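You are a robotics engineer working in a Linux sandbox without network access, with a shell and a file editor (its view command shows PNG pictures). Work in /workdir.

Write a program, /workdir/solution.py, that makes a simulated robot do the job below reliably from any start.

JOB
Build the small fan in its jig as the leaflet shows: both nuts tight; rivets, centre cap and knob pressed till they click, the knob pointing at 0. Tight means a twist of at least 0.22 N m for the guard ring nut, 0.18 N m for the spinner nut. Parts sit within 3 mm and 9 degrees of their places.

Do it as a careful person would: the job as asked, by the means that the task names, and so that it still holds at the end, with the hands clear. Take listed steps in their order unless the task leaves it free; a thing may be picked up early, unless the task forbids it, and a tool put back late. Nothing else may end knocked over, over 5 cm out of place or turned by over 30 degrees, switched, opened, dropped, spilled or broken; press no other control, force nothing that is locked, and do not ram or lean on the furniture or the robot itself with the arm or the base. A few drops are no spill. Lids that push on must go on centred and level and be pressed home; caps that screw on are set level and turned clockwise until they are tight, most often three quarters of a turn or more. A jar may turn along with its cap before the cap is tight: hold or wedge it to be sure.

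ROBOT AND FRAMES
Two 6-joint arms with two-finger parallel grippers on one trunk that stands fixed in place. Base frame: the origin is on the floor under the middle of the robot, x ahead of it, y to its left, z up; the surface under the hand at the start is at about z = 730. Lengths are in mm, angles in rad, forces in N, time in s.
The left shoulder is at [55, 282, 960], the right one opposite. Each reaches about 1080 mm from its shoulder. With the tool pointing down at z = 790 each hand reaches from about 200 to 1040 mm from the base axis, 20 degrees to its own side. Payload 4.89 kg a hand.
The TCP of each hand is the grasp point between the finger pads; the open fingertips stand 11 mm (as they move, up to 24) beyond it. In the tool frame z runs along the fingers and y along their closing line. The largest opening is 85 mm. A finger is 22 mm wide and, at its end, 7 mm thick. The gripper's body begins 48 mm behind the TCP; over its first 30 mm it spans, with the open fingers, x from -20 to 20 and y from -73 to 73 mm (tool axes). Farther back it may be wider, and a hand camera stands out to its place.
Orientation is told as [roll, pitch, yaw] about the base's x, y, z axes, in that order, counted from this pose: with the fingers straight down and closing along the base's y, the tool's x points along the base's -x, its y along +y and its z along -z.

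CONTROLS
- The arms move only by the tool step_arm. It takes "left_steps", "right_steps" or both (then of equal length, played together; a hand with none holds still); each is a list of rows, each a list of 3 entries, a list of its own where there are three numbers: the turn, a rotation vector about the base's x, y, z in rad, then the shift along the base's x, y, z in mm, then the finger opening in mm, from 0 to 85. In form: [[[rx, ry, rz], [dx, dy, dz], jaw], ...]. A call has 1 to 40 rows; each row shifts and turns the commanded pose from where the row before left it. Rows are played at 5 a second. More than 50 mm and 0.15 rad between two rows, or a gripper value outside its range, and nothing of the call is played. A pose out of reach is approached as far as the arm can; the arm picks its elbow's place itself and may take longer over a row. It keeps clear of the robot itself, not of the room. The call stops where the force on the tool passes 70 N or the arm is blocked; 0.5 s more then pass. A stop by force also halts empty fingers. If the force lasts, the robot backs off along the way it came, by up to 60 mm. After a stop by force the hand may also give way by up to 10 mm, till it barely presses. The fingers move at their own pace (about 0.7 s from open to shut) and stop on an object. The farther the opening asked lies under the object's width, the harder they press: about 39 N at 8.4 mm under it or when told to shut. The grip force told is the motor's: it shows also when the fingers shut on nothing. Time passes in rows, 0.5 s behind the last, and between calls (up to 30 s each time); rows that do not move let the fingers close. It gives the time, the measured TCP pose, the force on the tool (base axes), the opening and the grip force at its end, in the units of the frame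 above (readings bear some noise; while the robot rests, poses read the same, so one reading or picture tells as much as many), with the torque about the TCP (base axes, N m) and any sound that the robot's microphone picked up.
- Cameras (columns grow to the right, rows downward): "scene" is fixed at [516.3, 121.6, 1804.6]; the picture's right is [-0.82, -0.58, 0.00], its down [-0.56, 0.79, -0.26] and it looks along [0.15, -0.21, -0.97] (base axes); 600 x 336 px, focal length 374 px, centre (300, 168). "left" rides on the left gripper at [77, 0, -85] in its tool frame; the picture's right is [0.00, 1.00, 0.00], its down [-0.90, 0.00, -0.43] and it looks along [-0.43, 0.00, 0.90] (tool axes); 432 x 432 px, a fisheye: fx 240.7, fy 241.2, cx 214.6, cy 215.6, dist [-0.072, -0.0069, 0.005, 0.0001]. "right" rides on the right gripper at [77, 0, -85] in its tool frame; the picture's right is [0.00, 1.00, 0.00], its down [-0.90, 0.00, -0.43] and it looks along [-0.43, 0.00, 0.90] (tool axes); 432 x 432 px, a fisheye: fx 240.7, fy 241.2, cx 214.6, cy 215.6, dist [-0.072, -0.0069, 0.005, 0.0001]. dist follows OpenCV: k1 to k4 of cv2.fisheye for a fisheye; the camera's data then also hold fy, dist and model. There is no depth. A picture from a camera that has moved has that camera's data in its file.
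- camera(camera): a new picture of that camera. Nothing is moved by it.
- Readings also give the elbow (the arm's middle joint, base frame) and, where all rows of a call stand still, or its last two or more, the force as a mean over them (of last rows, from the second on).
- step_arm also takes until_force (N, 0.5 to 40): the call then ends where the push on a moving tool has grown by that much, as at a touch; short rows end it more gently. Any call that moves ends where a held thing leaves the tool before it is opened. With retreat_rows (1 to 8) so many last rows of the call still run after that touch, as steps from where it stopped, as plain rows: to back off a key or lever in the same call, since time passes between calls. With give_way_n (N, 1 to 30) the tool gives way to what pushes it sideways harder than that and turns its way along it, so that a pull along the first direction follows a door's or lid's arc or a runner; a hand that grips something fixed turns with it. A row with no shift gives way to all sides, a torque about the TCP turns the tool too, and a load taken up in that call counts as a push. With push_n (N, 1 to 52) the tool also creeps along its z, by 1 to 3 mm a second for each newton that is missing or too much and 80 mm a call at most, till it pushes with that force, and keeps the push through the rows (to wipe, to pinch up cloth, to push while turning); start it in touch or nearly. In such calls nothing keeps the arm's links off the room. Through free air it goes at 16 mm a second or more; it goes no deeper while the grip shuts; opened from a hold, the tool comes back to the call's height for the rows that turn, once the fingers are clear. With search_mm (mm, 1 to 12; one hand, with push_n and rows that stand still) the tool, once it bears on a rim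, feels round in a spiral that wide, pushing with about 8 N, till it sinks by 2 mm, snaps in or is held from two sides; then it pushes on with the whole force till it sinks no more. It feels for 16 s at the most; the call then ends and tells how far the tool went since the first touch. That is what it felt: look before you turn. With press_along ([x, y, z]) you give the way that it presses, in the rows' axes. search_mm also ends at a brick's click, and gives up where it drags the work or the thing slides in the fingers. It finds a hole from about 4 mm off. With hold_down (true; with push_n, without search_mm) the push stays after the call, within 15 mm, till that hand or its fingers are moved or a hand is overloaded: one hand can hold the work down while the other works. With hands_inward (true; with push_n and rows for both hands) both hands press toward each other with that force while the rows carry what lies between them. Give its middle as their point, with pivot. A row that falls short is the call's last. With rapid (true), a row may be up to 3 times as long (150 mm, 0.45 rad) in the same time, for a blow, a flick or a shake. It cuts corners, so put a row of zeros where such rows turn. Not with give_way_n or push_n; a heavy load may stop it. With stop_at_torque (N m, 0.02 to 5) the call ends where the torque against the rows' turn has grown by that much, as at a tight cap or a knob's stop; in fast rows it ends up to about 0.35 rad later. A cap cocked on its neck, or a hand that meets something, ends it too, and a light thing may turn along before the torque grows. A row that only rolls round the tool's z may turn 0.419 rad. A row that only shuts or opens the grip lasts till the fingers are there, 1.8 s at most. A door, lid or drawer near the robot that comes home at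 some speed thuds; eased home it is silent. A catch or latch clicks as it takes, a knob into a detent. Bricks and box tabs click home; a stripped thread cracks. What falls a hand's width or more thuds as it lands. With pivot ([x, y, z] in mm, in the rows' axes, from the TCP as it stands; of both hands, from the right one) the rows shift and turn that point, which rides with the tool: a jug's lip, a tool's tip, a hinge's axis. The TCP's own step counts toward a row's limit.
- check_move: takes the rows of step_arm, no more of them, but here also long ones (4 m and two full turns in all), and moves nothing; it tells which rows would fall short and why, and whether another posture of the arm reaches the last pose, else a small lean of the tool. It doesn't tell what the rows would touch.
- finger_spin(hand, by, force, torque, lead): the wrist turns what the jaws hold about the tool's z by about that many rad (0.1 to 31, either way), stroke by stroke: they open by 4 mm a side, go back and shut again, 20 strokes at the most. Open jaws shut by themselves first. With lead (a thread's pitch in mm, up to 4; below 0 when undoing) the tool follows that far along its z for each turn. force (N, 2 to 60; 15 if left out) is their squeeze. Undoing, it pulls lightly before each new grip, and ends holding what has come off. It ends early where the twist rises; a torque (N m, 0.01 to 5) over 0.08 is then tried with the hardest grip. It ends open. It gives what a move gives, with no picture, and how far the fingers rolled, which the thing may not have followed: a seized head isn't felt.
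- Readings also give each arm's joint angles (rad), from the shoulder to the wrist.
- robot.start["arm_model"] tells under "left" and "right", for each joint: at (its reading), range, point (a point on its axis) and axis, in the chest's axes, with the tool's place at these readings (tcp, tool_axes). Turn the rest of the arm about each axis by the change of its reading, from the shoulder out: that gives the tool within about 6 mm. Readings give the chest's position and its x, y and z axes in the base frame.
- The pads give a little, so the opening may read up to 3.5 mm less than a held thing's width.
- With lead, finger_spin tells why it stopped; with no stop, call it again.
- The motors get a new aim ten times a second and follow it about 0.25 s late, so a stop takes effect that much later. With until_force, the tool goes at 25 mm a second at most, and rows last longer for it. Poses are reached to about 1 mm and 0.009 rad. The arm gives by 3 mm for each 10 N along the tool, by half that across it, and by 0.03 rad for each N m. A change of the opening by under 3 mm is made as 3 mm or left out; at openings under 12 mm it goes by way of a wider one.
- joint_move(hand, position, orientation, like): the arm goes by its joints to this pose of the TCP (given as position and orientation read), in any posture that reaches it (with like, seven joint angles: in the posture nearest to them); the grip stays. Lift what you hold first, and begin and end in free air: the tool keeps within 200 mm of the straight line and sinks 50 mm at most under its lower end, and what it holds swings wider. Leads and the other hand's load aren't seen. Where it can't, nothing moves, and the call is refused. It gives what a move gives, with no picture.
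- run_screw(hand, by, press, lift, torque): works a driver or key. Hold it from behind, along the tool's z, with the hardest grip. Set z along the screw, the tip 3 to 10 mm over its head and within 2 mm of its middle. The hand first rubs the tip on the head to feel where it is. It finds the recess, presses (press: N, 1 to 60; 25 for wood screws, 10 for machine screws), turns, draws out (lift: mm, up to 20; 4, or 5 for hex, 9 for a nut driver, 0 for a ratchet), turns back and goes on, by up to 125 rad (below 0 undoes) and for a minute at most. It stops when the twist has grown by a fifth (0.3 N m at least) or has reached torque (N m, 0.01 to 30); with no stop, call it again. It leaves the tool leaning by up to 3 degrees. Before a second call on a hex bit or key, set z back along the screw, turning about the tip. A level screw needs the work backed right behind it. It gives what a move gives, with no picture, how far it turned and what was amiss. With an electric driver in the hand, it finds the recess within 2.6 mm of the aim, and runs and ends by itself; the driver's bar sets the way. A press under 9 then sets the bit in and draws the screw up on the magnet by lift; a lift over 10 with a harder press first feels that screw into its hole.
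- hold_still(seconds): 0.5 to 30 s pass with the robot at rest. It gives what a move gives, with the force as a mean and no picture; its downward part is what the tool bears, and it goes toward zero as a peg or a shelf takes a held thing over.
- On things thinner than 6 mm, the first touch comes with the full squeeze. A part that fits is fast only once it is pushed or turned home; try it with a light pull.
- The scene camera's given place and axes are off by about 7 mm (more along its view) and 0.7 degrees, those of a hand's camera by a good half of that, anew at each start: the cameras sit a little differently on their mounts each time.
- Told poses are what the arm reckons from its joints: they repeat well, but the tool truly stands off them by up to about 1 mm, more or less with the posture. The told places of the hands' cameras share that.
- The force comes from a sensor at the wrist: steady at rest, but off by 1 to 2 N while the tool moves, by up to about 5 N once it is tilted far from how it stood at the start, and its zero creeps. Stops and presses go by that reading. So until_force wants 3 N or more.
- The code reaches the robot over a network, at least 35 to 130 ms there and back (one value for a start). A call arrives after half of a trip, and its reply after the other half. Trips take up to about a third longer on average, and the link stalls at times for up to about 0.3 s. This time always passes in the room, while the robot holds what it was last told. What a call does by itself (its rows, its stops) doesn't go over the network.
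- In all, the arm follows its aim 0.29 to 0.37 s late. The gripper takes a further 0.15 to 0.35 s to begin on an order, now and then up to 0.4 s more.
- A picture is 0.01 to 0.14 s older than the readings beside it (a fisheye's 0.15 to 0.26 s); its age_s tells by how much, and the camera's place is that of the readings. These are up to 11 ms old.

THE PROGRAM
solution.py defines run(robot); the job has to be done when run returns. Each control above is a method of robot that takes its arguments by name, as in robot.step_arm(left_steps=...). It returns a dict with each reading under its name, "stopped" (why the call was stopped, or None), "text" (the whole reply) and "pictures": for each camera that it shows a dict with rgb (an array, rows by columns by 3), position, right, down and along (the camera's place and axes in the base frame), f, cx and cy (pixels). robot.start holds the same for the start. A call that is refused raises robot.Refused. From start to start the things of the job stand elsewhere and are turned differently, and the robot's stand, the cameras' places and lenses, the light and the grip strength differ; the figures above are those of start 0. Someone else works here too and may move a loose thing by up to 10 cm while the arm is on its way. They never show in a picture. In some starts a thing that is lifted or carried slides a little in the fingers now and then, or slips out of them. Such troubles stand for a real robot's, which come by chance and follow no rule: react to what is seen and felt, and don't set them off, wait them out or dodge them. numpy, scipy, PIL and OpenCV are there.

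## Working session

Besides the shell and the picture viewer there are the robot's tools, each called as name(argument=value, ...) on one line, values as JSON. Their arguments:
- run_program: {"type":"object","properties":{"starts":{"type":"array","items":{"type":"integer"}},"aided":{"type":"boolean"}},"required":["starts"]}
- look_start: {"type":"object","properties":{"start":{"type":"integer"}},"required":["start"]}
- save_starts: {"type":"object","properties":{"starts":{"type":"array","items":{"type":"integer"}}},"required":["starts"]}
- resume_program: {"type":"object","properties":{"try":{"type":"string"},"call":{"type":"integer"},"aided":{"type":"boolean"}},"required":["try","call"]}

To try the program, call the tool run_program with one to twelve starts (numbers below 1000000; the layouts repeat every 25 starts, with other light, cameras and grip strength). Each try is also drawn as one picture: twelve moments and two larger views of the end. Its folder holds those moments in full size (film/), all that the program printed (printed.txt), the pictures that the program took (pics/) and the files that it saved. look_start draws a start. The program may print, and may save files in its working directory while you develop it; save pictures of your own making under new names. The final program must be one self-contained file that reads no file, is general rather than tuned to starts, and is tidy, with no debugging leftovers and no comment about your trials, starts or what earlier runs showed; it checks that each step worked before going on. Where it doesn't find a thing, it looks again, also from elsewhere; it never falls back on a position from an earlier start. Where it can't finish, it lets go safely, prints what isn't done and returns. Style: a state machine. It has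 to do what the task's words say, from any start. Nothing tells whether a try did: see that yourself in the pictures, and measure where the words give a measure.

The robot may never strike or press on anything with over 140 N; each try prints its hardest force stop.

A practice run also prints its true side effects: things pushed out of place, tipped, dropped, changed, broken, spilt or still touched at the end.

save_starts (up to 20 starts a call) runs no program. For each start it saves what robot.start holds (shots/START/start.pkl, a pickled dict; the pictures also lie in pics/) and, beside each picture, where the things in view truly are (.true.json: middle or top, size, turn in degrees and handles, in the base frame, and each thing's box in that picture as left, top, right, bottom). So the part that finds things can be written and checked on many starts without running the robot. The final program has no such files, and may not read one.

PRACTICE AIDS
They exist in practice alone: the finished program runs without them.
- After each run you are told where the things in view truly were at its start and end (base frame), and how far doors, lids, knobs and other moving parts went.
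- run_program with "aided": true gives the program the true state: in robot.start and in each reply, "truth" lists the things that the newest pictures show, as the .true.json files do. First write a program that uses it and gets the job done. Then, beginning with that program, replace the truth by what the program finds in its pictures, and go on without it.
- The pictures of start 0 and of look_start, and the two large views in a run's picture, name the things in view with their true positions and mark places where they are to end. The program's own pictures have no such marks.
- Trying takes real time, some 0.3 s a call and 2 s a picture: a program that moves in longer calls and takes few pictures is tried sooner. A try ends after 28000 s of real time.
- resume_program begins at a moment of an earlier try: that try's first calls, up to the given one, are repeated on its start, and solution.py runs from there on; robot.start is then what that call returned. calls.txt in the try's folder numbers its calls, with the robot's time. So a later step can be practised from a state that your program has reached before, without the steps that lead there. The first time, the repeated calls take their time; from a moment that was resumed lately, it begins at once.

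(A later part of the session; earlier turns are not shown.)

```bash
cd /workdir && cat src/g_cell.py src/h_plan.py
```

```text
# ---------------------------------------------------------------- the work cell

SWEEP = [(-130, 170), (-110, 330), (-130, -170), (-170, -350), (10, -280), (10, 280), (-120, 470), (-120, -470),
         (-200, 70), (-200, -70), (0, 0)]


class Cell:
    """Both hands, the jig's pose and what stands in the way; moves through free air."""

    def __init__(self, robot):
        self.left, self.right = Hand(robot, "left", robot.start), Hand(robot, "right", robot.start)
        self.jig = pose([800.0, -50.0, 730.0])
        self.loose, self.built = [], []
        self.unseen = 170.0      # how high things may stand that are not known
        self.blocked = []        # tool poses on the way to which the fingers met something
        self.daring = 0.0        # how much less room than usual will do for a grasp
        self.chance = np.random.default_rng(0)   # so that a move that keeps failing gives way to another

    def in_jig(self, position, yaw=0.0):
        return self.jig @ pose(position, yaw=yaw)

    def is_raised(self, found):
        return centre_of(found)[2] - self.jig[2, 3] > RAISED

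    def holes(self):
        """The rivets' seats, once the grille is on."""
        return [pose([*tab[:2], self.jig[2, 3] + RIVET_SEAT]) for found in self.built if found.part is GRILLE
                for tab in apply(found.pose, GRILLE.tabs())]

    def sockets(self):
        """The poses in which a rivet may stand loose."""
        return [self.in_jig([*hole, RACK_TOP - 12]) for hole in RACK_HOLES] + [raised(P, 2.5) for P in self.holes()]

    def hand_for(self, point):
        return self.left if apply(inverse(self.jig), point)[1] > 0 else self.right

    def hands_for(self, found):
        """The hands that may take the part, each with its cost.  A lying rivet goes from the right to the left."""
        y = apply(inverse(self.jig), centre_of(found))[1]
        if found.part is RIVET and tilt_of(found.pose) > 0.5:
            return [(self.right, 0.0)]
        return [(hand, np.interp(-hand.side * y, (0, 1, 400), (0, 0.1, 0.6)))
                for hand, most in ((self.left, 150), (self.right, 420)) if -hand.side * y < most]

    # ---- room

    def rings(self, without=None, built=True, loose=True):
        """The room that the parts take."""
        return [ring for found in self.loose * loose + self.built * built if found is not without
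                for ring in found.part.stack(found.pose)]

    def floor(self, points):
        """The height of the board or the table under each point."""
        return self.jig[2, 3] + BOARD_TOP * on_board(*apply(inverse(self.jig), points).T[:2])

    def ground(self, points, rings, margin=0.0):
        """The height of whatever stands under each point, or within margin of it."""
        fixed = np.c_[apply(self.jig, FIXED_RINGS[:, :3])[:, :2], FIXED_RINGS[:, 2:] + [0, 0, self.jig[2, 3]]]
        cx, cy, inner, outer, top = np.vstack([fixed, np.reshape(rings, (-1, 5))]).T
        away = np.hypot(points[:, :1] - cx, points[:, 1:2] - cy)
        on_rings = (away < outer + margin) & ((away > inner - margin) | (inner == 0))
        x, y, _ = apply(inverse(self.jig), points).T[..., None]
        near, far, right, left, high = FIXED_BOXES.T
        on_boxes = (x > near - margin) & (x < far + margin) & (y > right - margin) & (y < left + margin)
        return np.maximum((on_rings * top).max(1), (on_boxes * (self.jig[2, 3] + high)).max(1))

    def clearance(self, hand, T, opening, rings, margin, load=(), floor=0.0):
        """How far the hand, with the load's points (tool frame), is above everything and above the floor."""
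        points = apply(T, np.vstack([hull(round(opening)), np.reshape(load, (-1, 3))]))
        wrist = hand.reach.solve(T).wrist - UP * 65
        return min(np.min(points[:, 2] - np.maximum(self.ground(points, rings, margin), self.jig[2, 3] + floor)),
                   np.min(wrist[:, 2] - self.ground(wrist, rings, 60.0)))

    def covers(self, point, margin=0.0):
        """Whether the point lies under or over the basket, once that is built in."""
        return bool(self.built) and np.linalg.norm((point - self.jig[:3, 3])[:2]) < BASKET.radius + margin

    def is_below(self, found):
        """Whether the part lies under the basket, or close to that."""
        return self.covers(centre_of(found), 50.0) and centre_of(found)[2] < self.jig[2, 3] + MOTOR_TOP

    def clearance_below(self, T, opening, found, margin, load=()):
        """Like clearance, for a hand that reaches in under the basket to take that part."""
        points = apply(T, np.vstack([hull(round(opening)), np.reshape(load, (-1, 3))]))
        basket = self.built[0].pose
        covered = self.ground(points, BASKET.stack(basket), 8.0) > basket[2, 3]
        roof = np.interp(np.linalg.norm((points - basket[:3, 3])[:, :2], axis=1) - 8.0, *zip(*BASKET.underside))
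        return min(np.min(points[:, 2] - self.ground(points, self.rings(without=found, built=False), margin)),
                   np.min(np.where(covered, basket[2, 3] + roof - 4.0 - points[:, 2], np.inf)))

    def off_wall(self, hand, T):
        """The spare room between the arm and the wall."""
        corners = apply(T, [(97, 0, -85), (0, 73, -48), (0, -73, -48), (0, 50, 12), (0, -50, 12)])
        y = apply(inverse(self.jig), np.vstack([hand.reach.solve(T).wrist, corners]))[:, 1]
        return min(y[:3].min() - 72, y[3:].min() - 20) - WALL_Y

    def reaches(self, hand, T):
        return min(hand.reach.solve(T)[:3]) > 3 and self.off_wall(hand, T) > 0

    def within_reach(self, hand, T):
        """The pose, shifted level till the arm reaches it."""
        inward = unit((hand.reach.base - T[:3, 3]) * [1, 1, 0])
        for _ in range(100):
            posture = hand.reach.solve(T)
            way = ((posture.stretch < 2) * inward - (posture.room < 0) * inward
                   + (self.off_wall(hand, T) < 0) * self.jig[:3, 1])
            if not way.any():
                break
            T = shifted(T, 3.0 * way)
        return T

    # ---- moves

    def crossing(self, hand, goal):
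        """Poses from where the hand is to the goal, turning the way that its last joint allows."""
        start = hand.aim
        normal = np.cross(start[:3, 2], goal[:3, 2])
        swing = unit(normal) * np.arctan2(np.linalg.norm(normal), start[:3, 2] @ goal[:3, 2])
        short = yaw_of((turn(swing) @ start[:3, :3]).T @ goal[:3, :3])
        for twist in (short, short - np.sign(short) * 2 * np.pi):
            count = int(max(2, distance(start, goal) / 25, np.hypot(twist, np.linalg.norm(swing)) / 0.11)) + 1
            path = [pose(start[:3, 3] + s * (goal - start)[:3, 3], turn(s * swing) @ start[:3, :3])
                    @ pose(yaw=s * twist) for s in np.linspace(0, 1, count + 1)]
            if np.abs(np.diff([hand.reach.solve(T).roll for T in path])).max() < 2.0:
                break
        return path

    def travel(self, hand, goal, load=(), rest=2):
        """Go up as far as is needed, across, and slowly down to the goal."""
        rings, opening = self.rings(), max(hand.width, hand.jaw)
        room = self.clearance(hand, goal, opening, rings, 0.0, load)
        if room < -8.0:
            raise Setback(f"there is no room for the {hand.name} hand")
        path = self.crossing(hand, raised(goal, np.clip(50.0 - room, 0.0, 22.0)))
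        floor = max(self.unseen, BOARD_TOP + GRILLE.height - 7.0)
        lifts = np.array([max(0.0, 12.0 - self.clearance(hand, T, opening, rings, 16.0, load, floor)) for T in path])
        heights = np.array([T[2, 3] for T in path])
        needed = maximum_filter(heights + lifts, 3, mode="nearest")
        roof = np.minimum(np.maximum.accumulate(needed), np.maximum.accumulate(needed[::-1])[::-1])
        rows, last = [], hand.aim
        for T in [self.within_reach(hand, raised(T, lift)) for T, lift in zip(path, roof - heights)]:
            if np.abs(T - last).max() > 1e-3:
                rows += hand.line(T, 40.0, last)
            last = T
        hand.glide(rows + hand.line(goal, 11.0, last), rest)

    def park(self, hand):
        x, y = (470.0, 620.0) if hand is self.left else (520.0, -330.0)
        place = tool_pose([x, self.jig[1, 3] + y, 1060.0])
        if distance(hand.aim, place) > 60:
            self.travel(hand, place, rest=0)

    def take(self, hand):
        """Make room for this hand."""
        self.park(self.right if hand is self.left else self.left)
        return hand

    # ---- looking

    def look(self, hand, target, away, yaw=0.0, lean=-0.3):
        """A picture of the target from that far along the camera's axis, or from as near as is safe."""
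        def aimed(further, more_lean):
            T = tool_pose(target, yaw, lean + more_lean) @ pose(-CAMERA_PLACE - further * CAMERA_AXIS)
            reached = self.within_reach(hand, T)
            return distance(T, reached) + 90 * more_lean, reached

        rings = self.rings()
        for further in np.arange(away, away + 200, 8):
            _, T = min((aimed(further, more) for more in (0.0, 0.15, 0.3, 0.45)), key=lambda option: option[0])
            if all(self.clearance(hand, T, opening, rings, 16.0, floor=self.unseen) > 16
                   for opening in (OPEN, hand.width)):
                break
        else:
            raise Setback("there is no room to look from")
        self.travel(self.take(hand), T)
        if hand.width < OPEN - 3:
            hand.grip(OPEN)
        return hand.picture()

    def look_twice(self, hand, target, away, lean=-0.3):
        sides = sorted((-0.3 * away, 0.3 * away), key=lambda side: abs(target[1] + side - hand.aim[1, 3]))
        return [self.look(hand, target + [0, side, 0], away, lean=lean) for side in sides]

    def look_aslant(self, hand, target, away):
        """Two pictures of the target from the side: from outside the basket, or over its middle if it lies in it."""
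        x, y, _ = self.jig[:3, 3] - target
        inside = self.covers(target) and target[2] > self.jig[2, 3] + MOTOR_TOP
        yaw = np.clip(np.arctan2(-y if inside else y, abs(x)), -1.2, 1.2)
        return [self.look(hand, target, away, yaw + side, 0.0 if inside else 0.3) for side in (-0.5, 0.5)]

    def beside_fan(self, view):
        """The view without the fan and the jig's posts."""
        bodies = [FAN_BASE, np.vstack([MOTOR, SHAFT]), *POST_BODIES]
        if len(self.built) > 1:
            bodies.append(spanned((0, 0, 26, 176), (0, 0, 92, 130), (0, 0, 92, 100)))
        if len(self.built) > 7:
            bodies += [spanned((0, 0, 112, 136), (0, 0, 112, 120))]
            bodies += [spanned((x, y, 14, 125), (x, y, 14, 145)) for x, y, _ in POSTS]
        return view.past(*(apply(self.jig, body) for body in bodies))

    def solids(self, with_motor):
        """The bodies of all known things; those of the motor and the basket's plate only if asked for."""
        bodies = [apply(self.jig, body) for body in (FAN_BASE, SHAFT, *POST_BODIES, *[MOTOR] * with_motor)]
        return bodies + [apply(found.pose, body) for found in self.loose + self.built if not is_guess(found)
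                         for body in found.part.solids()[not with_motor and found.part is BASKET:]]

    def unexplained(self, view, part):
        """The view without the known things that might be taken for the part."""
        return view.past(*self.solids(part.tint == "greyness"))

    def down_to(self, view, height):
        """The view without what the known things hide of a place at that height."""
        return view.past(*(np.maximum(body, [-np.inf, -np.inf, height]) for body in self.solids(True)
                           if body[:, 2].max() > height + 12))

    def take_stock(self, view, wanted):
        """Bring the list of loose parts up to date with the view; wanted tells how many there are of each."""
        def in_plain_sight(found, view):
            ray = unit(centre_of(found) - view.eye)
            return ray[2] < -0.87 and view.shows(view.project(apply(found.pose, found.part.body()))).all()

        tumbled = [found for found in self.loose if found.tumbled
                   and not (in_plain_sight(found, view) and colouring([view], found.part, found.pose) < 0.3)]
        view = self.beside_fan(view)
        kept = [found for found in self.loose if not found.tumbled and not in_plain_sight(found, view)]
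        ranked = [found for found in distinct(things_in(self, view, wanted) + kept, LEAST_TRUST)
                  if not any(coincide(found, other) for other in tumbled)]
        self.loose = tumbled + [found for k, found in enumerate(ranked) if wanted[found.part] + (found.part is RIVET)
                                > sum(other.part is found.part for other in ranked[:k])]

    def survey(self):
        """Find the jig, and with it the true seats of both cameras."""
        hand, self.unseen = self.take(self.right), 170.0
        for place in ([600, -60, 1040], [680, -60, 1070], [600, 40, 1070], [600, -180, 1070]):
            self.travel(hand, tool_pose(place))
            jig = spot_jig(hand.picture(), self.jig[2, 3])
            if jig is not None:
                break
        else:
            raise Setback("the jig is not in sight")
        self.jig, self.unseen = level(jig, self.jig[2, 3]), 70.0
        views = []
        for hand in (self.right, self.left):
            self.take(hand)
            views.append([])
            for place, yaw, lean in (([-75, 0, 250], 0, 0), ([-120, 0, 190], 0, 0.5), ([-80, 15, 210], 1.57, 0),
                                     ([-60, 0, 175], 0, -0.3), ([-80, -15, 210], -1.57, 0)):
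                self.travel(hand, self.within_reach(hand, tool_pose(apply(self.jig, place), yaw, lean)))
                views[-1].append(hand.picture())
        mounts, jig, borne_out = calibrate(views, self.jig)
        if borne_out < 0.45:
            raise Setback("the pictures of the jig do not agree")
        (self.right.mount, self.left.mount), self.jig = mounts, jig


# ---------------------------------------------------------------- planning a grasp

# way: from the pick to where the hand starts, if it reaches in under the basket; else it comes from above.
Plan = namedtuple("Plan", "cost hand grasp pick opening goal way", defaults=(None,))
APPROACH = 24.0
# Ways to come down on a part: what it costs, the room left beside other things, and beside the part.
APPROACHES = ((0.0, 5.0, 7.0), (0.3, 2.0, 4.0), (0.9, 0.7, 2.0))
LETTING_GO = 8.0


def backed(T, way):
    """The tool's pose that far up, but not across the closing line of its fingers."""
    return shifted(T, way * unit(UP - T[2, 1] * T[:3, 1]))


def on_way(plan, T, length):
    """The tool's pose that far back from T along the way by which the plan approaches."""
    return backed(T, length) if plan.way is None else shifted(T, unit(plan.way) * length)


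def ranked(cell, hand, tools, headroom):
    """The numbers of the tool poses that the hand reaches from above, each with its cost, cheapest first."""
    costs = []
    for k, T in enumerate(tools):
        tried = sum(distance(T, B) < 8 and np.linalg.norm(difference(T, B)[1]) < 0.3 for B in cell.blocked)
        if tried < 2 and cell.reaches(hand, T) and cell.reaches(hand, backed(T, headroom)):
            posture = hand.reach.solve(T)
            costs.append((0.06 * abs(posture.roll) + 0.3 * np.arccos(min(1.0, -T[2, 2]))
                          + 0.01 * max(0.0, 30 - min(posture[:3])) + 0.6 * tried, k))
    return sorted(costs)


def first_clear(cell, hand, tools, order, opening, rings, margin):
    for cost, k in order:
        if all(cell.clearance(hand, backed(tools[k], way), opening, rings, margin - cell.daring) > 1.2 - cell.daring
               for way in (0, 10)):
            return cost, k
    return np.inf, None


def plan_put(cell, hand, grasp, goals, headroom, rings):
    """The cheapest of the goals at which the hand can let go of a part that it holds so, with its cost."""
    tools = [raised(P @ grasp.tool, grasp.short) for P in goals]
    cost, k = first_clear(cell, hand, tools, ranked(cell, hand, tools, headroom - grasp.short),
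                          grasp.width + LETTING_GO, rings, 1.2)
    return cost, None if k is None else goals[k]


def plan_move(cell, found, goals, headroom, building, rings=None):
    """The cheapest grasp with which a hand takes the part to one of the goals, or None."""
    part, rings = found.part, cell.rings(without=found) if rings is None else rings
    lies, best = part.turns(found.pose), Plan(np.inf, *[None] * 5)
    grasps = [grasp for grasp in part.grasps(found.pose) if grasp.builds or not building]
    for grasp in sorted(grasps, key=lambda grasp: grasp.cost):
        if grasp.cost >= best.cost:
            break
        picks = [P @ grasp.tool for P in lies]
        for hand, hand_cost in cell.hands_for(found):
            order = ranked(cell, hand, picks, APPROACH)
            if first_clear(cell, hand, picks, order, grasp.width + 2 * APPROACHES[-1][2], rings, 0.7)[1] is None:
                continue
            put_cost, goal = plan_put(cell, hand, grasp, goals, headroom, rings)
            base = grasp.cost + put_cost + hand_cost
            for extra, margin, gap in APPROACHES:
                if base + extra >= best.cost:
                    break
                opening = grasp.width + 2 * gap
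                cost, pick = first_clear(cell, hand, picks, order, opening, rings, margin)
                if base + extra + cost < best.cost:
                    best = Plan(base + extra + cost, hand, grasp, picks[pick], opening, goal)
    return best if best.hand else None


def free_places(cell, found, roomy=False):
    """Level poses on free stretches of the board, nearest first."""
    part, roomy = found.part, roomy or found.part is RIVET
    inset, spacing = min(part.radius, 40.0) + (12 if part is RIVET or not roomy else 35), 45 if roomy else 20
    grid = np.array([(x, y, BOARD_TOP) for x in np.arange(BOARD_X[0] + inset, BOARD_X[1] - inset, spacing)
                     for y in np.arange(inset - BOARD_Y, BOARD_Y - inset, spacing)])
    places = apply(cell.jig, grid)
    room = part.radius + (45 if roomy else 18)
    free = cell.ground(places, cell.rings(without=found), room) < places[:, 2] + 0.5
    return [pose(place) for place in sorted(places[free], key=lambda place: np.linalg.norm(place - centre_of(found)))]


def resting(found, floor):
    """The poses in which the part may be set down on the floor."""
    return [T for P in found.part.rests(floor, found.pose) for T in found.part.turns(P)]


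def plan_halt(cell, found, goals, headroom):
    """A move to a free place from where the part can go on to one of the goals, or None."""
    part, rings = found.part, cell.rings(without=found)

    def roomy(P):
        plan = plan_move(cell, Found(part, part.settled(P), 1.0), goals, headroom, True, rings)
        return plan and plan.opening - plan.grasp.width > 13

    for floor in free_places(cell, found)[:8 if part is RIVET else 200]:
        onward = [P for P in part.rests(floor, found.pose) if roomy(P)]
        plan = onward and plan_move(cell, found, [T for P in onward for T in part.turns(P)], APPROACH, False)
        if plan:
            return plan
    return None


def nip_grasps(found):
    """All grasps from above in which the fingers close on the part and pass the rest of it."""
    up, skin = found.pose[2, :3], found.part.skin()
    holds = ((0.0, 0, 7), (0.2, 0, 4), (0.2, 0, 10), (0.3, 7, 3), (0.3, -7, 3), (0.3, 6, 5), (0.3, -6, 5))
    for nip in found.part.nips():
        tip, upright = fingertip(nip.width), unit(up - (up @ nip.across) * nip.across)
        swept = np.vstack([skin - way * upright for way in (0, 8, 16, 24)])
        for y, lean in product((nip.across, -nip.across), np.arange(-1.1, 1.11, 0.22)):
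            z = turn(y * lean) @ -upright
            for cost, side, depth in holds * int(z @ up < -0.42):
                tool = pose(nip.point, np.c_[np.cross(y, z), y, z]) @ pose([-side, 0, depth - tip])
                qx, qy, qz = apply(inverse(tool), swept).T
                beyond, between = np.abs(qy) - nip.width / 2, (np.abs(qx) < 12) & (qz < tip + 0.5)
                borne = qy[:len(skin)][((np.abs(qx) < 10) & (qz < tip - 1.2) & (beyond < 1))[:len(skin)]]
                if (not np.any(between & (beyond < 16) & ((beyond > 1) | (qz < -40)))
                        and borne.size and np.ptp(borne) > nip.width - 3.2):
                    yield Grasp(nip.cost + cost + 0.5 * abs(up @ y) + 0.2 * lean ** 2, tool, nip.width, False,
                                slack=nip.slack)


def best_lie(part, grasp, costs, ups):
    """The cheapest of the lies that the board leaves the hand room for: its cost, its up, and how far it then falls."""
    points = hull(round(grasp.width + LETTING_GO))
    lowest = np.min(apply(grasp.tool, points) @ ups.T + 0.06 * np.minimum(points[:, 2:], 0), 0)
    fall = np.maximum(0.0, np.min(part.body() @ ups.T, 0) + 2.0 - lowest)
    lean = np.arccos(np.clip(-ups @ grasp.tool[:3, 2], -1, 1))
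    allowed = (fall < np.where(np.abs(ups[:, 2]) < 0.1, 4, 26)) & (lean < 1.42)
    costs = np.where(allowed, costs + 0.1 * fall + 0.35 * lean ** 2, np.inf)
    best = np.argmin(costs)
    return costs[best], ups[best], fall[best]


def laid(part, floor, up):
    """The part's poses, at any turn, in which it just touches the floor with that direction of it pointing up."""
    tilt = turn(unit(np.cross(up, UP) + [1e-9, 0, 0]) * np.arccos(np.clip(up[2], -1, 1)))
    points = part.body() @ tilt.T
    lying = pose(-np.r_[points[:, :2].mean(0), points[:, 2].min()], tilt)
    return [floor @ pose(yaw=yaw) @ lying for yaw in np.arange(16) * np.pi / 8]


def way_in(cell, found, hand, T, opening, rings, margin):
    """What it costs the hand to get to the part at T, and its shallow way out if that is under the basket."""
    order = ranked(cell, hand, [T], APPROACH)
    cost = first_clear(cell, hand, [T], order, opening, rings, margin)[0]
    if cost < np.inf or not order or not cell.is_below(found) or T[2, 2] < -0.9:
        return cost, None
    back, load = unit(-T[:3, 2] * [1, 1, 0]), apply(inverse(T) @ found.pose, found.part.body())
    for way in np.arange(0, 200, 12.0)[:, None] * unit(back + 0.35 * UP):
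        there = shifted(T, way)
        if (cell.clearance_below(there, opening, found, margin - cell.daring) < 1.2 - cell.daring
                or not cell.reaches(hand, there)):
            break
        if way[2] > 10 and cell.clearance(hand, there, opening, rings, 16.0, load) > 2:
            return order[0][0] + 1.0, way
    return np.inf, None


def plan_righting(cell, found):
    """A move, with any grasp, that leaves the part on a free place and as near to upright as can be, or None."""
    part, rings, options = found.part, cell.rings(without=found), []
    costs, ups = map(np.array, zip(*part.lies(), (5.5, found.pose[2, :3])))
    for grasp in nip_grasps(found):
        pick = found.pose @ grasp.tool
        points = apply(pick, hull(round(grasp.width)))
        for hand, hand_cost in cell.hands_for(found) * int(np.min(points[:, 2] - cell.floor(points)) > -2.0):
            for extra, margin, gap in APPROACHES:
                opening = min(OPEN, grasp.width + 2 * gap)
                cost, way = way_in(cell, found, hand, pick, opening, rings, margin)
                if cost < np.inf:
                    lie_cost, *lie = best_lie(part, grasp, costs, ups)
                    cost += grasp.cost + lie_cost + hand_cost + extra + cell.daring * cell.chance.random()
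                    options += [Plan(cost, hand, grasp, pick, opening, lie, way)] * int(cost < np.inf)
                    break
    places = (free_places(cell, found, True) + free_places(cell, found))[:16]
    for plan, floor in product(sorted(options, key=lambda plan: plan.cost)[:40], places):
        up, fall = plan.goal
        _, goal = plan_put(cell, plan.hand, plan.grasp, laid(part, raised(floor, fall), up), APPROACH, rings)
        if goal is not None:
            return plan._replace(goal=goal)
    return None


def under_rotor(cell, points):
    """How many of the points lie under the hub or a blade, or close to that."""
    under = np.zeros(len(points), bool)
    for found in cell.built[2:]:
        local = apply(inverse(found.pose), points) - found.part.middle
        below = local @ (BLADE.normal if found.part is BLADE else UP) < 2.0
        for x, y, _, radius, _ in found.part.stack(found.pose):
            under |= below & (np.hypot(points[:, 0] - x, points[:, 1] - y) < radius + 3.0)
    return int(under.sum())


def way_from_rotor(cell, hand, part, P):
    """The shortest shift that draws a held part, which lies in the basket at P, out from under the rotor."""
    skin, basket, rings = apply(P, part.skin()), cell.built[0].pose, cell.rings(loose=False)

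    def sunk(points):
        away = np.linalg.norm((points - basket[:3, 3])[:, :2], axis=1)
        return np.max(basket[2, 3] + np.interp(away, *zip(*BASKET.underside)) - points[:, 2])

    first = under_rotor(cell, skin)
    best, room = (8.0 * first, np.zeros(3)), min(0.0, cell.clearance(hand, hand.aim, hand.width, rings, 0.0))
    for direction in heading(np.arange(24) * np.pi / 12):
        for length in np.arange(3.0, 50.0, 3.0):
            way = length * direction + UP * (1.0 + max(0.0, sunk(skin + length * direction) - sunk(skin)))
            count = under_rotor(cell, skin + way)
            if count > first + 3 or cell.clearance(hand, shifted(hand.aim, way), hand.width, rings, 0.0) < room:
                break
            best = min(best, (8.0 * count + length, way), key=lambda option: option[0])
    return best[1]


def plan_aside(cell, found):
    """A move to a free place well away from the guards' seat, or None."""
    places = [floor for floor in free_places(cell, found) if not by_guard(cell, floor[:3, 3], 75.0)]
    plans = (plan_move(cell, found, resting(found, floor), APPROACH, False) for floor in places[:20])
    return next((plan for plan in plans if plan), None)


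def plan_press(cell, top, rings):
    """The hand that presses best on that point with its shut fingertips, and its pose."""
    tools = [pinch(top + UP * 2 * np.sin(lean), yaw, lean, 0, 9.0 * (lean > 0))
             for lean in np.arange(0, 0.7, 0.12) for yaw in np.arange(24) * np.pi / 12]
    options = []
    for hand in (cell.right, cell.left):
        cost, k = first_clear(cell, hand, tools, ranked(cell, hand, tools, 10.0), 0, rings, 0.5)
        if k is not None:
            options.append((cost + 0.03 * (distance(hand.aim, tools[k]) > 250), hand, tools[k]))
    if not options:
        raise Setback("its top is out of reach")
    return min(options, key=lambda option: option[0])[1:]


def by_guard(cell, point, margin):
    """Whether the point is under the guards' seat, or within margin of it."""
    return any(np.hypot(point[0] - x, point[1] - y) < outer + margin for x, y, _, outer, _ in BASKET.stack(cell.jig))
```

```bash
cd /workdir && cat src/c_vision.py src/d_jig.py
```

```text
# ---------------------------------------------------------------- pictures and edge fitting

Edge = namedtuple("Edge", "feature points outward along")
LEAST_STEP = {"light": 0.18, "dark": 0.18, "green": 0.07, "grey": 0.09, "lime": 0.07, "black": 0.2, "any": 0.1,
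              "blackness": 0.2}


class View:
    """A fisheye picture with the pose of its camera and of the tool that carries it."""

    def __init__(self, picture, hand):
        self.rgb = picture["rgb"]
        self.focal = np.array([picture["f"], picture["fy"]])
        self.centre = np.array([picture["cx"], picture["cy"]])
        self.dist = np.array(picture["dist"])
        left, _, right = np.linalg.svd(np.array([picture["right"], picture["down"], picture["along"]]).T)
        self.told = pose(picture["position"], left @ right)
        self.place(nudged(self.told, hand.mount))
        self.tool, self.opening = hand.at, hand.width
        colour = cv2.GaussianBlur(self.rgb.astype(np.float32), (0, 0), 0.6) + 6
        r, g, b = colour.transpose(2, 0, 1)
        total = r + g + b
        self.features = {"light": np.log(total), "dark": -np.log(total), "grey": 3 * (b - r) / total,
                         "green": 3 * (g - (r + b) / 2) / total, "lime": 3 * (g - r) / total,
                         "black": -np.log(np.maximum(1.8 * r - b, 0.4 * r))}
        self.free = self.unhidden()
        wood = (self.free > 0) & (self.features["lime"] < -0.1)
        for name, low, high in (("grey", 0.12, 0.36), ("green", 0.1, 0.3), ("black", 0.2, 0.42)):
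            over = self.features[name] - (np.median(self.features[name][wood]) if wood.any() else 0.0)
            self.features[name + "ness"] = np.clip((over - low) / (high - low), 0, 1)
        self.features["blackness"] *= self.features["greyness"]

    def place(self, camera):
        self.camera, self.eye = camera, camera[:3, 3]

    def project(self, points, camera=None):
        camera = self.camera if camera is None else camera
        q = (np.asarray(points, float) - camera[:3, 3]) @ camera[:3, :3]
        off = np.hypot(q[..., 0], q[..., 1]) + 1e-9
        angle = np.arctan2(off, q[..., 2])
        bent = angle * (1 + angle ** 2 * np.polyval(self.dist[::-1], np.minimum(angle, 1.4) ** 2))
        return q[..., :2] * (bent / off)[..., None] * self.focal + self.centre

    def unhidden(self):
        """1 where the picture shows the room: inside the lens's circle and not behind the fingers."""
        height, width = self.rgb.shape[:2]
        free = np.zeros((height, width), np.uint8)
        cv2.circle(free, tuple(int(v) for v in self.centre), 232, 1, -1)
        tip, half = fingertip(self.opening), self.opening / 2
        blocks = [[(x, s * y, z) for x in (-deep, deep) for y in ys for z in zs]
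                  for s in (-1, 1) for deep, ys, zs in (
                      (12, (half - 0.5, half + 8.5), (tip + 0.5, tip - 38)),
                      (11, (half + 2, half + 15), (tip - 16, tip - 38)),
                      (15, (half + 2, half + 25), (tip - 34, tip - 60)),
                      (20, (0, half + 33), (-52, -84)))]
        for block in blocks:
            self.blot(free, apply(self.tool, block))
        return cv2.erode(free, np.ones((5, 5), np.uint8), borderValue=0)

    def blot(self, free, points):
        outline = cv2.convexHull(self.project(points).astype(np.float32))
        cv2.fillConvexPoly(free, np.round(outline).astype(np.int32), 0)

    def past(self, *bodies):
        """This view, without what is hidden behind the bodies, each given by points that span it."""
        view, free = copy(self), np.ones_like(self.free)
        for points in bodies:
            self.blot(free, points)
        view.free = self.free & cv2.erode(free, np.ones((5, 5), np.uint8))
        return view

    def sample(self, feature, pixels):
        return map_coordinates(self.features[feature], [pixels[..., 1], pixels[..., 0]], order=1, mode="nearest")

    def read(self, image, points):
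        """The values of an image of this view's size where the points are seen."""
        return map_coordinates(image, np.moveaxis(self.project(points), -1, 0)[::-1], order=1)

    def fall(self, feature, inner, outer):
        """How much the feature falls from the inner pixels to the outer; "any" is any change of colour."""
        if feature != "any":
            return self.sample(feature, inner) - self.sample(feature, outer)
        return np.sqrt(sum((weight * self.fall(name, inner, outer)) ** 2
                           for name, weight in (("light", 0.6), ("grey", 1.0), ("green", 1.0))))

    def shows(self, pixels):
        return map_coordinates(self.free, [pixels[..., 1], pixels[..., 0]], order=0, cval=0) > 0

    def normals(self, T, edge):
        """The edge's pixels, and unit vectors across it that point to the outside."""
        pixels = self.project(apply(T, edge.points))
        along = unit(self.project(apply(T, edge.points + 0.1 * edge.along)) - pixels)
        across = along[:, ::-1] * [1, -1]
        outward = self.project(apply(T, edge.points + 0.1 * edge.outward)) - pixels
        return pixels, across * np.sign(np.sum(across * outward, 1))[:, None]

    def seek(self, T, edge, reach, offset=0.0):
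        """Where the feature falls most steeply across the edge, within reach pixels of it."""
        pixels, across = self.normals(T, edge)
        pixels = pixels + offset
        steps = np.arange(-reach - 1, reach + 1.01, 0.25)
        scan = pixels[:, None] + steps[:, None] * across[:, None]
        fall, steps = self.fall(edge.feature, scan[:, :-6], scan[:, 6:]), steps[3:-3]
        best = np.argmax(fall * np.exp(-0.5 * (steps / (1.5 * reach)) ** 2), 1)
        peak = fall[np.arange(len(best)), best]
        weight = np.clip(fall - 0.6 * peak[:, None], 0, None) * (np.abs(steps - steps[best][:, None]) <= 1.5)
        found = pixels + across * (weight @ steps / (weight.sum(1) + 1e-9))[:, None]
        seen = self.shows(pixels) & self.shows(found)
        good = seen & (peak > LEAST_STEP[edge.feature]) & (best > 0) & (best < len(steps) - 1)
        return found, across, good, seen

    def response(self, T, edges, offsets, slack):
        """How well the picture bears out the edges (0 to 1) within slack pixels, for each of the pixel offsets."""
        total, count = np.zeros(len(offsets)), 0
        for edge in edges:
            pixels, across = self.normals(T, edge)
            at = pixels[None] + offsets[:, None]
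            fall = self.fall(edge.feature, at - slack * across, at + slack * across)
            total += (np.clip(fall / (3 * LEAST_STEP[edge.feature]), -0.3, 1) * self.shows(at)).sum(1)
            count += self.shows(pixels).sum()
        return total / max(count, 12)

    def best_offset(self, T, edges, reach, stride=1.0):
        """The shift in the picture that suits the edges best, and how well."""
        steps = np.arange(-reach, reach + 0.1, stride)
        offsets = np.stack(np.meshgrid(steps, steps), -1).reshape(-1, 2)
        scores = self.response(T, edges, offsets, 1.2 if stride < 3 else stride)
        return offsets[np.argmax(scores)], scores.max()

    def plan(self, T, half, cell, features):
        """The features on the plane z = 0 of T as square maps (first index x), and where they are seen."""
        steps = np.arange(-half, half + 0.01, cell)
        x, y = np.meshgrid(steps, steps, indexing="ij")
        points = apply(T, np.stack([x, y, 0 * x], -1))
        pixels = self.project(points)
        return [self.sample(name, pixels) for name in features], self.shows(pixels), points


def circle(feature, centre, radius, count, inward=False):
    """A level circle whose inside (or, with inward, whose outside) is rich in the feature."""
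    angles = (np.arange(count) + 0.5) * 2 * np.pi / count
    radial = heading(angles)
    return Edge(feature, centre + radius * radial, -radial if inward else radial, heading(angles + np.pi / 2))


def segment(feature, start, end, outward, count):
    start, end = np.array(start, float), np.array(end, float)
    share = (np.arange(count)[:, None] + 0.5) / count
    return Edge(feature, start + share * (end - start), np.tile(np.array(outward, float), (count, 1)),
                np.tile(unit(end - start), (count, 1)))


def polygon(feature, corners, spacing, closed=True):
    """The sides of a nearly level polygon that is rich in the feature; corners run anticlockwise."""
    corners = np.array(corners, float)
    sides = list(zip(corners, np.roll(corners, -1, 0)))
    return [segment(feature, a, b, np.cross(unit(b - a), UP), max(1, round(np.linalg.norm(b - a) / spacing)))
            for a, b in (sides if closed else sides[:-1])]


def subset(edge, keep):
    return Edge(edge.feature, edge.points[keep], edge.outward[keep], edge.along[keep])


def recoloured(edges, feature):
    return [edge._replace(feature=feature) for edge in edges]


def joined(edges):
    """One edge for each feature."""
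    names = sorted({edge.feature for edge in edges if len(edge.points)})
    return [Edge(name, *(np.vstack([edge[k] for edge in edges if edge.feature == name]) for k in (1, 2, 3)))
            for name in names]


def repeated(edges, times):
    """The edges at each of `times` equal turns about z."""
    turns = [turn([0, 0, 2 * np.pi * k / times]) for k in range(times)]
    return [Edge(edge.feature, *(part @ R.T for part in edge[1:])) for R in turns for edge in edges]


def drum(feature, radius, bottom, top, eye, count=48):
    """The outline of an upright cylinder as seen from the eye."""
    edges = []
    for z, face_seen in ((top, eye[2] > top), (bottom, eye[2] < bottom)):
        rim = circle(feature, UP * z, radius, count)
        wall_seen = np.sum(rim.outward * (eye - rim.points), 1) > 0
        outward = rim.outward if face_seen else rim.outward * 0 + UP * np.sign(z - (top + bottom) / 2)
        edges.append(subset(rim._replace(outward=outward), wall_seen != face_seen))
    return edges + flanks(feature, (radius, bottom), (radius, top), eye, 2 * np.pi * radius / count)


def flanks(feature, lower, upper, eye, spacing):
    """The two sides of a steep cone between two rings (radius, height), as seen from the eye."""
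    away = np.hypot(eye[0], eye[1])
    if away < 1.5 * upper[0]:
        return []
    count = max(2, int((upper[1] - lower[1]) / spacing * away / np.linalg.norm(eye)))
    sides = [heading(np.arctan2(eye[1], eye[0]) + sign * np.arccos(upper[0] / away)) for sign in (-1, 1)]
    return [segment(feature, side * lower[0] + UP * lower[1], side * upper[0] + UP * upper[1], side, count)
            for side in sides]


def block(feature, lower, upper, eye, spacing):
    """The outline of a box between two corners, as seen from the eye."""
    bounds, edges, axes = np.array([lower, upper], float), [], np.eye(3)
    seen = np.array([eye < bounds[0], eye > bounds[1]])
    for along, (a, b) in enumerate(((1, 2), (0, 2), (0, 1))):
        for i, j in ((0, 0), (0, 1), (1, 0), (1, 1)):
            if seen[i, a] != seen[j, b]:
                ends = bounds * axes[along] + bounds[i] * axes[a] + bounds[j] * axes[b]
                outward = (2 * i - 1) * axes[a] + (2 * j - 1) * axes[b]
                edges.append(segment(feature, *ends, outward, round(np.ptp(bounds[:, along]) / spacing)))
    return edges


def beside(edges, eye, radius, bottom, top):
    """The parts of the edges that are seen neither before nor behind an upright cylinder."""
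    kept = []
    for edge in edges:
        ray = edge.points - eye
        limits = np.sort((np.array([bottom, top]) - eye[2]) / (ray[:, 2:] + 1e-9), 1)
        nearest = np.clip(-(ray[:, :2] @ eye[:2]) / (np.sum(ray[:, :2] ** 2, 1) + 1e-9), *limits.T)
        kept.append(subset(edge, np.linalg.norm(eye[:2] + nearest[:, None] * ray[:, :2], axis=1) > radius))
    return kept


def solve(misses, sigma, start, scale):
    """Robust Gauss-Newton: the parameters that make the misses (pixels) small, given their priors."""
    x, sigma = np.array(start, float), np.asarray(sigma, float)
    for _ in range(3):
        miss = misses(x)
        slope = np.stack([(misses(x + 1e-3 * step) - miss) / 1e-3 for step in np.diag(sigma)], 1)
        weight = 1 / (1 + (miss / scale) ** 2) / 0.6 ** 2
        normal = slope.T @ (slope * weight[:, None]) + np.eye(len(x))
        x = x - sigma * np.linalg.solve(normal, slope.T @ (weight * miss) + x / sigma)
    return x


def fit(views, shape, guess, sigma, reaches=(4, 3, 2, 1.5), search=0, about=None):
    """The pose near the guess at which the shape's edges lie on those of the views, and the share that does.

    shape(eye) gives the edges that are seen from a place in the shape's frame.  sigma tells how far
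    the pose may differ from the guess, along and about the axes of the pose `about` (else its own).
    With search, each view is first scanned that many pixels around the guess.
    """
    about = guess if about is None else about
    inner, x, share = inverse(about) @ guess, np.zeros(6), 0.0
    for number, reach in enumerate(reaches):
        T, sought, seen_count = nudged(about, x) @ inner, [], 0
        for view in views:
            edges = joined(shape(apply(inverse(T), view.eye)))
            offset = view.best_offset(T, edges, search)[0] if search and number == 0 else 0.0
            for edge in edges:
                found, across, good, seen = view.seek(T, edge, reach, offset)
                sought.append((view, edge.points[good], found[good], across[good]))
                seen_count += seen.sum()

        def misses(step):
            moved = nudged(about, step) @ inner
            return np.concatenate([np.sum((view.project(apply(moved, points)) - found) * across, 1)
                                   for view, points, found, across in sought])

        if sum(len(item[1]) for item in sought) < 8:
            return T, 0.0
        x = solve(misses, sigma, x, 0.3 * (reach + (search if number == 0 else 0)))
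        share = np.sum(np.abs(misses(x)) < 0.9) / max(seen_count, 20)
    return nudged(about, x) @ inner, float(share)


def disc_mean(image, radius, inner=-1.0):
    """The mean of the map over a disc (or ring) around each cell; radii are in cells."""
    steps = np.arange(-int(radius), int(radius) + 1)
    away = np.hypot(*np.meshgrid(steps, steps))
    kernel = ((away <= radius) & (away > inner)).astype(np.float32)
    return cv2.filter2D(image.astype(np.float32), -1, kernel / kernel.sum(), borderType=cv2.BORDER_CONSTANT)


def peaks(score, spacing, least, most=4):
    """The highest cells of the map, no two of them nearer than the spacing."""
    score, found = cv2.GaussianBlur(score.astype(np.float32), (0, 0), 1.0), []
    while len(found) < most and score.max() > least:
        found.append(np.unravel_index(np.argmax(score), score.shape))
        cv2.circle(score, (int(found[-1][1]), int(found[-1][0])), int(spacing), 0.0, -1)
    return found


# ---------------------------------------------------------------- the jig

BOARD_TOP, BOARD_X, BOARD_Y = 9.0, (-225.0, 115.0), 400.0
TABLE_FRONT, WALL_Y = -262.0, -600.0
RAISED = 45.0        # a part whose middle is higher than this is on the fan
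MOTOR_TOP, MOTOR_RADIUS = 83.0, 43.3
DIAL, DIAL_RADIUS = np.array([-168.0, 0.0, 45.7]), 32.2
POST_ANGLES = np.pi / 4 + np.arange(4) * np.pi / 2
POSTS, POST_TOP = heading(POST_ANGLES) * 121.5, 125.0
RIVET_SEAT, RACK_TOP = 120.0, 23.0
RACK_HOLES = [(x, y) for x in (-149.5, -194.5) for y in (-335.0, -378.0)]
HOLDERS = [(-211.5, -105.5 - 78.0 * k, 17.5) for k in range(3)]
# What is fixed, as boxes (x from, x to, y from, y to, top) and as rings (x, y, inner, outer radius, top).
FIXED_BOXES = np.array([(TABLE_FRONT, 900, -900, 900, 0), (*BOARD_X, -BOARD_Y, BOARD_Y, BOARD_TOP),
                        (-208, -136, -393, -320, RACK_TOP),
                        *((x - 8, x + 50, y - 4, y + 5, z) for x, y, z in HOLDERS),
                        *((x + 3, x + 15, y - 8, y + 9, 24) for x, y, _ in HOLDERS),
                        (-180, -156, -60, 60, 26), (-14, 14, -60, 60, 28),
                        (170, 900, -900, 900, 110), (230, 900, -900, 900, 300)])
FIXED_RINGS = np.array([(0, 0, 0, 46, MOTOR_TOP + 1), (0, 0, 28, 33, 89), (0, 0, 0, 12, 99), (0, 0, 0, 8, 116),
                        (0, 0, 0, 3, 130), (-60, 0, 0, 22, 50), (-100, 0, 0, 36, 48), (-135, 0, 0, 42, 46),
                        (-168, 0, 0, 44, 46), (-168, 0, 0, 3, 58),
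                        *((x, y, 0, 10, POST_TOP) for x, y, _ in POSTS)])


def spanned(*circles):
    """Points on level circles, each given as x, y, radius and height."""
    return np.vstack([heading(np.arange(12) * np.pi / 6) * radius + [x, y, z] for x, y, radius, z in circles])


FAN_BASE = spanned((-168, 0, 43, 9), (-168, 0, 43, 46), (-60, 0, 22, 50))
MOTOR, SHAFT = spanned((0, 0, 46, 9), (0, 0, 46, 84)), spanned((0, 0, 12, 87), (0, 0, 12, 99), (0, 0, 3, 130))
POST_BODIES = [spanned((x, y, 10, 9), (x, y, 10, POST_TOP)) for x, y, _ in POSTS]


def on_board(x, y):
    return (x > BOARD_X[0]) & (x < BOARD_X[1]) & (np.abs(y) < BOARD_Y)


def dial_shape(eye):
    return [circle("green", np.zeros(3), DIAL_RADIUS, 48)]


def jig_shape(eye):
    holes = [circle("dark", post + UP * POST_TOP, 4.9, 12) for post in POSTS]
    return [circle("grey", UP * MOTOR_TOP, MOTOR_RADIUS, 48), circle("green", DIAL, DIAL_RADIUS, 48), *holes]


def spot_jig(view, table):
    """The jig's pose from one picture: a green dial in a white base, and the motor's face beside it."""
    middle = view.eye + [110, 0, 0]
    (green, grey), seen, points = view.plan(pose([*middle[:2], table + DIAL[2]]), 330, 3.0, ("lime", "grey"))
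    pale = np.clip(grey + 0.45, 0, 0.3) / 0.3 * seen
    leafy = np.clip(green / 0.15, 0, 1) * seen
    score = disc_mean(leafy, 9) * disc_mean(pale * (1 - leafy), 14, 11.5)
    best = (0.0, None)
    for cell in peaks(score, 15, 0.15):
        dial, _ = fit([view], dial_shape, pose(points[cell]), [10, 10, 1, 0.01, 0.01, 0.01], (6, 4, 3, 2), search=5)
        guesses = [pose(dial[:3, 3], yaw=yaw) @ pose(-DIAL) for yaw in np.arange(-0.6, 0.61, 0.02)]
        for guess in sorted(guesses, key=lambda T: -view.best_offset(T, jig_shape(None), 2)[1])[:5]:
            T, share = fit([view], jig_shape, guess, [10, 10, 8, 0.01, 0.01, 0.05], (5, 4, 3, 2), search=3)
            best = max(best, (share, T), key=lambda item: item[0])
    return best[1] if best[0] > 0.45 else None


def calibrate(views_by_hand, jig):
    """Each camera's true seat on its hand, and the jig's pose, from pictures taken at different turns."""
    edges = joined(jig_shape(None))
    views = [(k, view) for k, group in enumerate(views_by_hand) for view in group]
    mount_sigma, jitter_sigma = [5, 5, 5, 0.01, 0.01, 0.01], [0.2, 0.2, 0.2, 0.0005, 0.0005, 0.0005]
    hands = len(views_by_hand)
    sigma = np.r_[[20, 20, 10, 1e-4, 1e-4, 0.05], mount_sigma * hands, jitter_sigma * len(views)]
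    x = np.zeros(len(sigma))

    def cameras(x):
        steps = x[6:].reshape(-1, 6)
        return [nudged(view.told, steps[k] + steps[hands + n]) for n, (k, view) in enumerate(views)]

    for number, reach in enumerate((5, 4, 3, 2, 1.5)):
        T, sought = nudged(jig, x[:6]), []
        for n, ((_, view), camera) in enumerate(zip(views, cameras(x))):
            view.place(camera)
            offset = view.best_offset(T, edges, 18)[0] if number == 0 else 0.0
            for edge in edges:
                found, across, good, _ = view.seek(T, edge, reach, offset)
                sought.append((n, edge.points[good], found[good], across[good]))

        def misses(x):
            T, placed = nudged(jig, x[:6]), cameras(x)
            return np.concatenate([np.sum((views[n][1].project(apply(T, points), placed[n]) - found) * across, 1)
                                   for n, points, found, across in sought])

        x = solve(misses, sigma, x, 6.0 if number == 0 else 0.3 * reach)
    borne_out = np.sum(np.abs(misses(x)) < 0.7) / (len(views) * sum(len(edge.points) for edge in edges))
    T = nudged(jig, x[:6])
    return x[6:6 + 6 * hands].reshape(-1, 6), level(T, T[2, 3]), borne_out
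```

```bash
cd /workdir && grep -n '\] \* (\|) \* (\|\] \* [a-z]\|loose \* \|built \* ' src/*.py | grep -v 'np\.\(sin\|cos\)' | cut -c1-200; cat tmp/sub.py; cat dev/r.py dev/res.sh dev/e13.py dev/p.py; cat tmp/t5.py; cat tmp/show.py
```

```text
src/b_arm.py:57:        across = np.array([-z[2] * ahead[0], -z[2] * ahead[1], z @ ahead])
src/b_arm.py:94:        path += [path[-1] if path else self.aim] * rest
src/b_arm.py:144:        self.aim = shifted(start, unit(way) * (difference(start, self.at)[0] @ unit(way)))
src/c_vision.py:43:        return q[..., :2] * (bent / off)[..., None] * self.focal + self.centre
src/c_vision.py:103:        scan = pixels[:, None] + steps[:, None] * across[:, None]
src/c_vision.py:107:        weight = np.clip(fall - 0.6 * peak[:, None], 0, None) * (np.abs(steps - steps[best][:, None]) <= 1.5)
src/c_vision.py:212:                ends = bounds * axes[along] + bounds[i] * axes[a] + bounds[j] * axes[b]
src/c_vision.py:225:        kept.append(subset(edge, np.linalg.norm(eye[:2] + nearest[:, None] * ray[:, :2], axis=1) > radius))
src/e_parts.py:130:            lies += [(tilt + 0.2 + 4 * max(0.0, 0.3 - overhang), up)] * int(overhang > 0.08)
src/e_parts.py:131:        return lies + [(2.5, way) for way in ways] * self.stays_on_side
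src/e_parts.py:181:        filled = mean("greyness", 0, 5, 7) * (1 - darker)
src/f_find.py:20:    half = (0.8 if part is RIVET else 1.0) * (view.eye[2] - centre[2]) + part.radius
src/f_find.py:27:        return disc_mean(maps[names.index(name)] * known, *ring) / np.maximum(disc_mean(known, *ring), 0.2)
src/f_find.py:30:    score = part.pattern(mean) * in_sight * (x > TABLE_FRONT - 12) * (x < 170) * (np.abs(y) < -WALL_Y - 30)
src/f_find.py:38:        ring = (radii[:, None, None] * heading(np.arange(30) * np.pi / 15)).reshape(-1, 3)
src/f_find.py:156:            band = cv2.blur(cv2.dilate(view.features[part.colour + "ness"] * view.free, np.ones(size)), size)
src/f_find.py:157:            solid = cv2.blur(cv2.erode(view.features[part.tint] * view.free, np.ones((3, 3))), size)
src/f_find.py:180:    score = np.exp(-np.sum((places / [120, 120, 400]) ** 2, 1)) * (places[:, 2] > cell.jig[2, 3] - near[2])
src/f_find.py:183:        solid = cv2.morphologyEx(view.features[part.tint] * view.free, cv2.MORPH_OPEN, np.ones((5, 5), np.uint8))
src/g_cell.py:51:        return [ring for found in self.loose * loose + self.built * built if found is not without
src/g_cell.py:205:        bodies = [apply(self.jig, body) for body in (FAN_BASE, SHAFT, *POST_BODIES, *[MOTOR] * with_motor)]
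src/h_plan.py:156:    for way in np.arange(0, 200, 12.0)[:, None] * unit(back + 0.35 * UP):
src/h_plan.py:180:                    options += [Plan(cost, hand, grasp, pick, opening, lie, way)] * int(cost < np.inf)
src/i_job.py:202:            cell.loose += [found] * (found.trust > 0.25 and found.pose[2, 3] > cell.jig[2, 3] - 60)
src/i_job.py:305:        cell.blocked += [pick] * (not self.holding())
src/i_job.py:536:        for goals in ([part.turns(self.found.pose)] * (part in (BLADE, RIVET) and not self.found.tumbled)
def sub(f, old, new, count=1):
    p='/workdir/src/'+f; s=open(p).read()
    assert s.count(old)>=1, ('NOT FOUND',f,old[:60])
    assert count!=1 or s.count(old)==1, ('MANY',f,old[:60])
    open(p,'w').write(s.replace(old,new))

Cell.chance=np.random.default_rng(0); Assembly.stirred=False
_r2=Assembly.run
def _run(self,state=None):
    self.__dict__['injected2']={k:99 for k in range(20)}; self.setbacks=0.0; self.cell.blocked=[]; self.stop_at=len(self.cell.built)+MORE
    if self.plan: self.plan=self.plan._replace(grasp=Grasp(*self.plan.grasp))
    return _r2(self,state)
Assembly.run=_run
_a2=Assembly.accept
def accept(self):
    r=_a2(self); return self.finish if len(self.cell.built)>=self.stop_at else r
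Assembly.accept=accept
MOST_SETBACKS=5; MORE=1
#!/bin/bash
# res.sh run call state [more]: build for a resume
cd /workdir; echo "RESUME=('$1',$2,'$3'); MORE=${4:-1}" > dev/p.py; ./build.sh dev/r.py dev/p.py

# ---- the real job with repeated drops injected into the carries, and slides into the picks
import random
DROPS={}; SLIDES={}; STOP=14
def _key(self): return [k for k in 'basket nut hub blade spinner grille rivet cap knob'.split() if k in self.step.part.name][-1]
def drop_travel(a, share):
    hand=a.plan.hand; cell=a.cell; part=a.found.part; rows=[]; cell.take(hand)
    hand.glide=lambda path,rest=2: rows.extend(path)
    try: cell.travel(hand, cell.within_reach(hand, raised(a.goal @ inverse(a.held), a.step.entry+5)), apply(a.held, part.body()))
    finally: del hand.glide
    k=int(round(2+share*(len(rows)-4))); out=[]; wide=min(85.0,a.plan.grasp.width+14)
    for j,T in enumerate(rows[:k+2]):
        shift,rot=difference(hand.aim,T); out.append([rot.round(3).tolist(),shift.round(1).tolist(),0.0 if j<k-2 else wide]); hand.aim=T
    hand.read(a.robot.step_arm(**{hand.name+'_steps':out})); hand.aim=hand.at; hand.jaw=wide; hand.play([],rest=3); hand.grip(0)
    return '%d/%d'%(k,len(rows))
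_carry=Assembly.carry
def carry(self):
    done=self.__dict__.setdefault('injected2',{}); n=len(self.cell.built); j=done.get(n,0); rng=random.Random(int(self.cell.jig[0,3]*1000)+n*100+j+SEED)
    if rng.random()<DROPS.get(_key(self),0)-j and not self.misfits:
        done[n]=j+1; k=drop_travel(self,rng.uniform(*SHARE)); self.robot.camera(camera='scene'); self.setbacks=0.0
        L=[(apply(inverse(self.cell.jig),t['centre']).round().tolist(),t['tilt']) for t in self.robot.truth if t['name']==NAMES[self.step.part]]
        note('DROP',self.step.part.name,'row',k,'n',self.robot.n,'hand',inj(self,self.plan.hand.at),L); raise Setback('injected drop')
    if not self.misfits: done[n]=99
    return _carry(self)
Assembly.carry=carry
SEED=0; SHARE=(0.25,1.0)
_grip=Hand.grip
def grip(self,opening):
    f=sys._getframe(1)
    if f.f_code.co_name=='pick' and opening==0:
        a=f.f_locals['self']; rng=random.Random(self.robot.n+int(a.cell.jig[0,3]*1000))
        if a.errand==TO_SEAT and rng.random()<SLIDES.get(_key(a),0):
            by=rng.uniform(3,5); self.move(raised(self.aim,by)); note('DROP slid',a.step.part.name,'%.1f'%by)
    _grip(self,opening)
Hand.grip=grip
_a2=Assembly.accept
def accept(self):
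    r=_a2(self); return self.finish if len(self.cell.built)>=STOP else r
Assembly.accept=accept
_s2=Assembly.search
def search(self):
    self.looks=getattr(self,'looks',{}); k=(len(self.cell.built),getattr(self,'injected2',{}).get(len(self.cell.built))); self.looks[k]=self.looks.get(k,0)+1
    return self.finish if self.looks[k]>14 else _s2(self)
Assembly.search=search
RESUME=('029_start313',296,'recover'); MORE=1
exec(open('/workdir/dev/sim.py').read())
if 0:
    exec(open('/workdir/tmp/hoop.py').read()); Basket.rim_height=44.0; Grille.rim_height=5.0
R='/workdir/runs/'
cases=[('029_start324',GRILLE,[288]),('029_start324',GRILLE,[290,292]),('029_start324',GRILLE,[299,301]),('029_start324',GRILLE,[310]),('029_start324',GRILLE,[313]),
 ('025_start134',BASKET,[77,79]),('025_start134',BASKET,[81,83,85]),('025_start134',BASKET,[73])]
for r,part,n0 in (('025_start135',BASKET,49),('026_start210',BASKET,49),('029_start310',BASKET,51),('029_start322',GRILLE,318)):
    ns=[int(f[-8:-4]) for f in sorted(glob.glob(R+r+'/v*.pkl')) if int(f[-8:-4])>n0+1][:3]; cases+=[(r,part,ns[:1]),(r,part,ns[1:3])]
ims=[]
for r,part,ns in cases:
    V=[loadv(R+r,n) for n in ns]; t=[t for t in V[-1].truth if t['name']==TN[part]]
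    if not t: print(r,ns,'no truth'); continue
    t=t[0]; c=np.array(t['centre'],float); rng=np.random.default_rng(ns[0]); near=c+rng.normal(0,45,3)*[1,1,0]; near[2]=730+80
    t0=time.time(); P=hoop(V,part,near); F=locate_guard(V,part,near); dt=time.time()-t0
    Q,sh=F.pose,F.trust
    print(r,ns,part.name,'%.1fs'%dt,'err',(ctr(part,P)-c).round(),'tilt %.0f'%np.degrees(tilt_of(P)),t['tilt'],'fit',(ctr(part,Q)-c).round(),'%.0f %.2f'%(np.degrees(tilt_of(Q)),sh))
    ims.append(overlay(V[-1],[(part.any_outline,P)],None,0,0.8))
sheet(ims,4)
"""show.py run half n1 n2 ... [@x,y,z in jig]: raw views around a place"""
exec(open('/workdir/dev/sim.py').read())
d='/workdir/runs/'+sys.argv[1]; half=int(sys.argv[2]); ns=[int(x) for x in sys.argv[3:] if x[0]!='@']; at=[x for x in sys.argv[3:] if x[0]=='@']
cks=[int(f[-8:-4]) for f in glob.glob(d+'/ck*.pkl')]; a=ck(sys.argv[1],min(cks))
c=apply(a.cell.jig,[float(x) for x in at[0][1:].split(',')]) if at else None
sheet([overlay(loadv(d,n),[],c,half,150/half if at else 0.8) for n in ns],min(len(ns),5 if at else 4))
```

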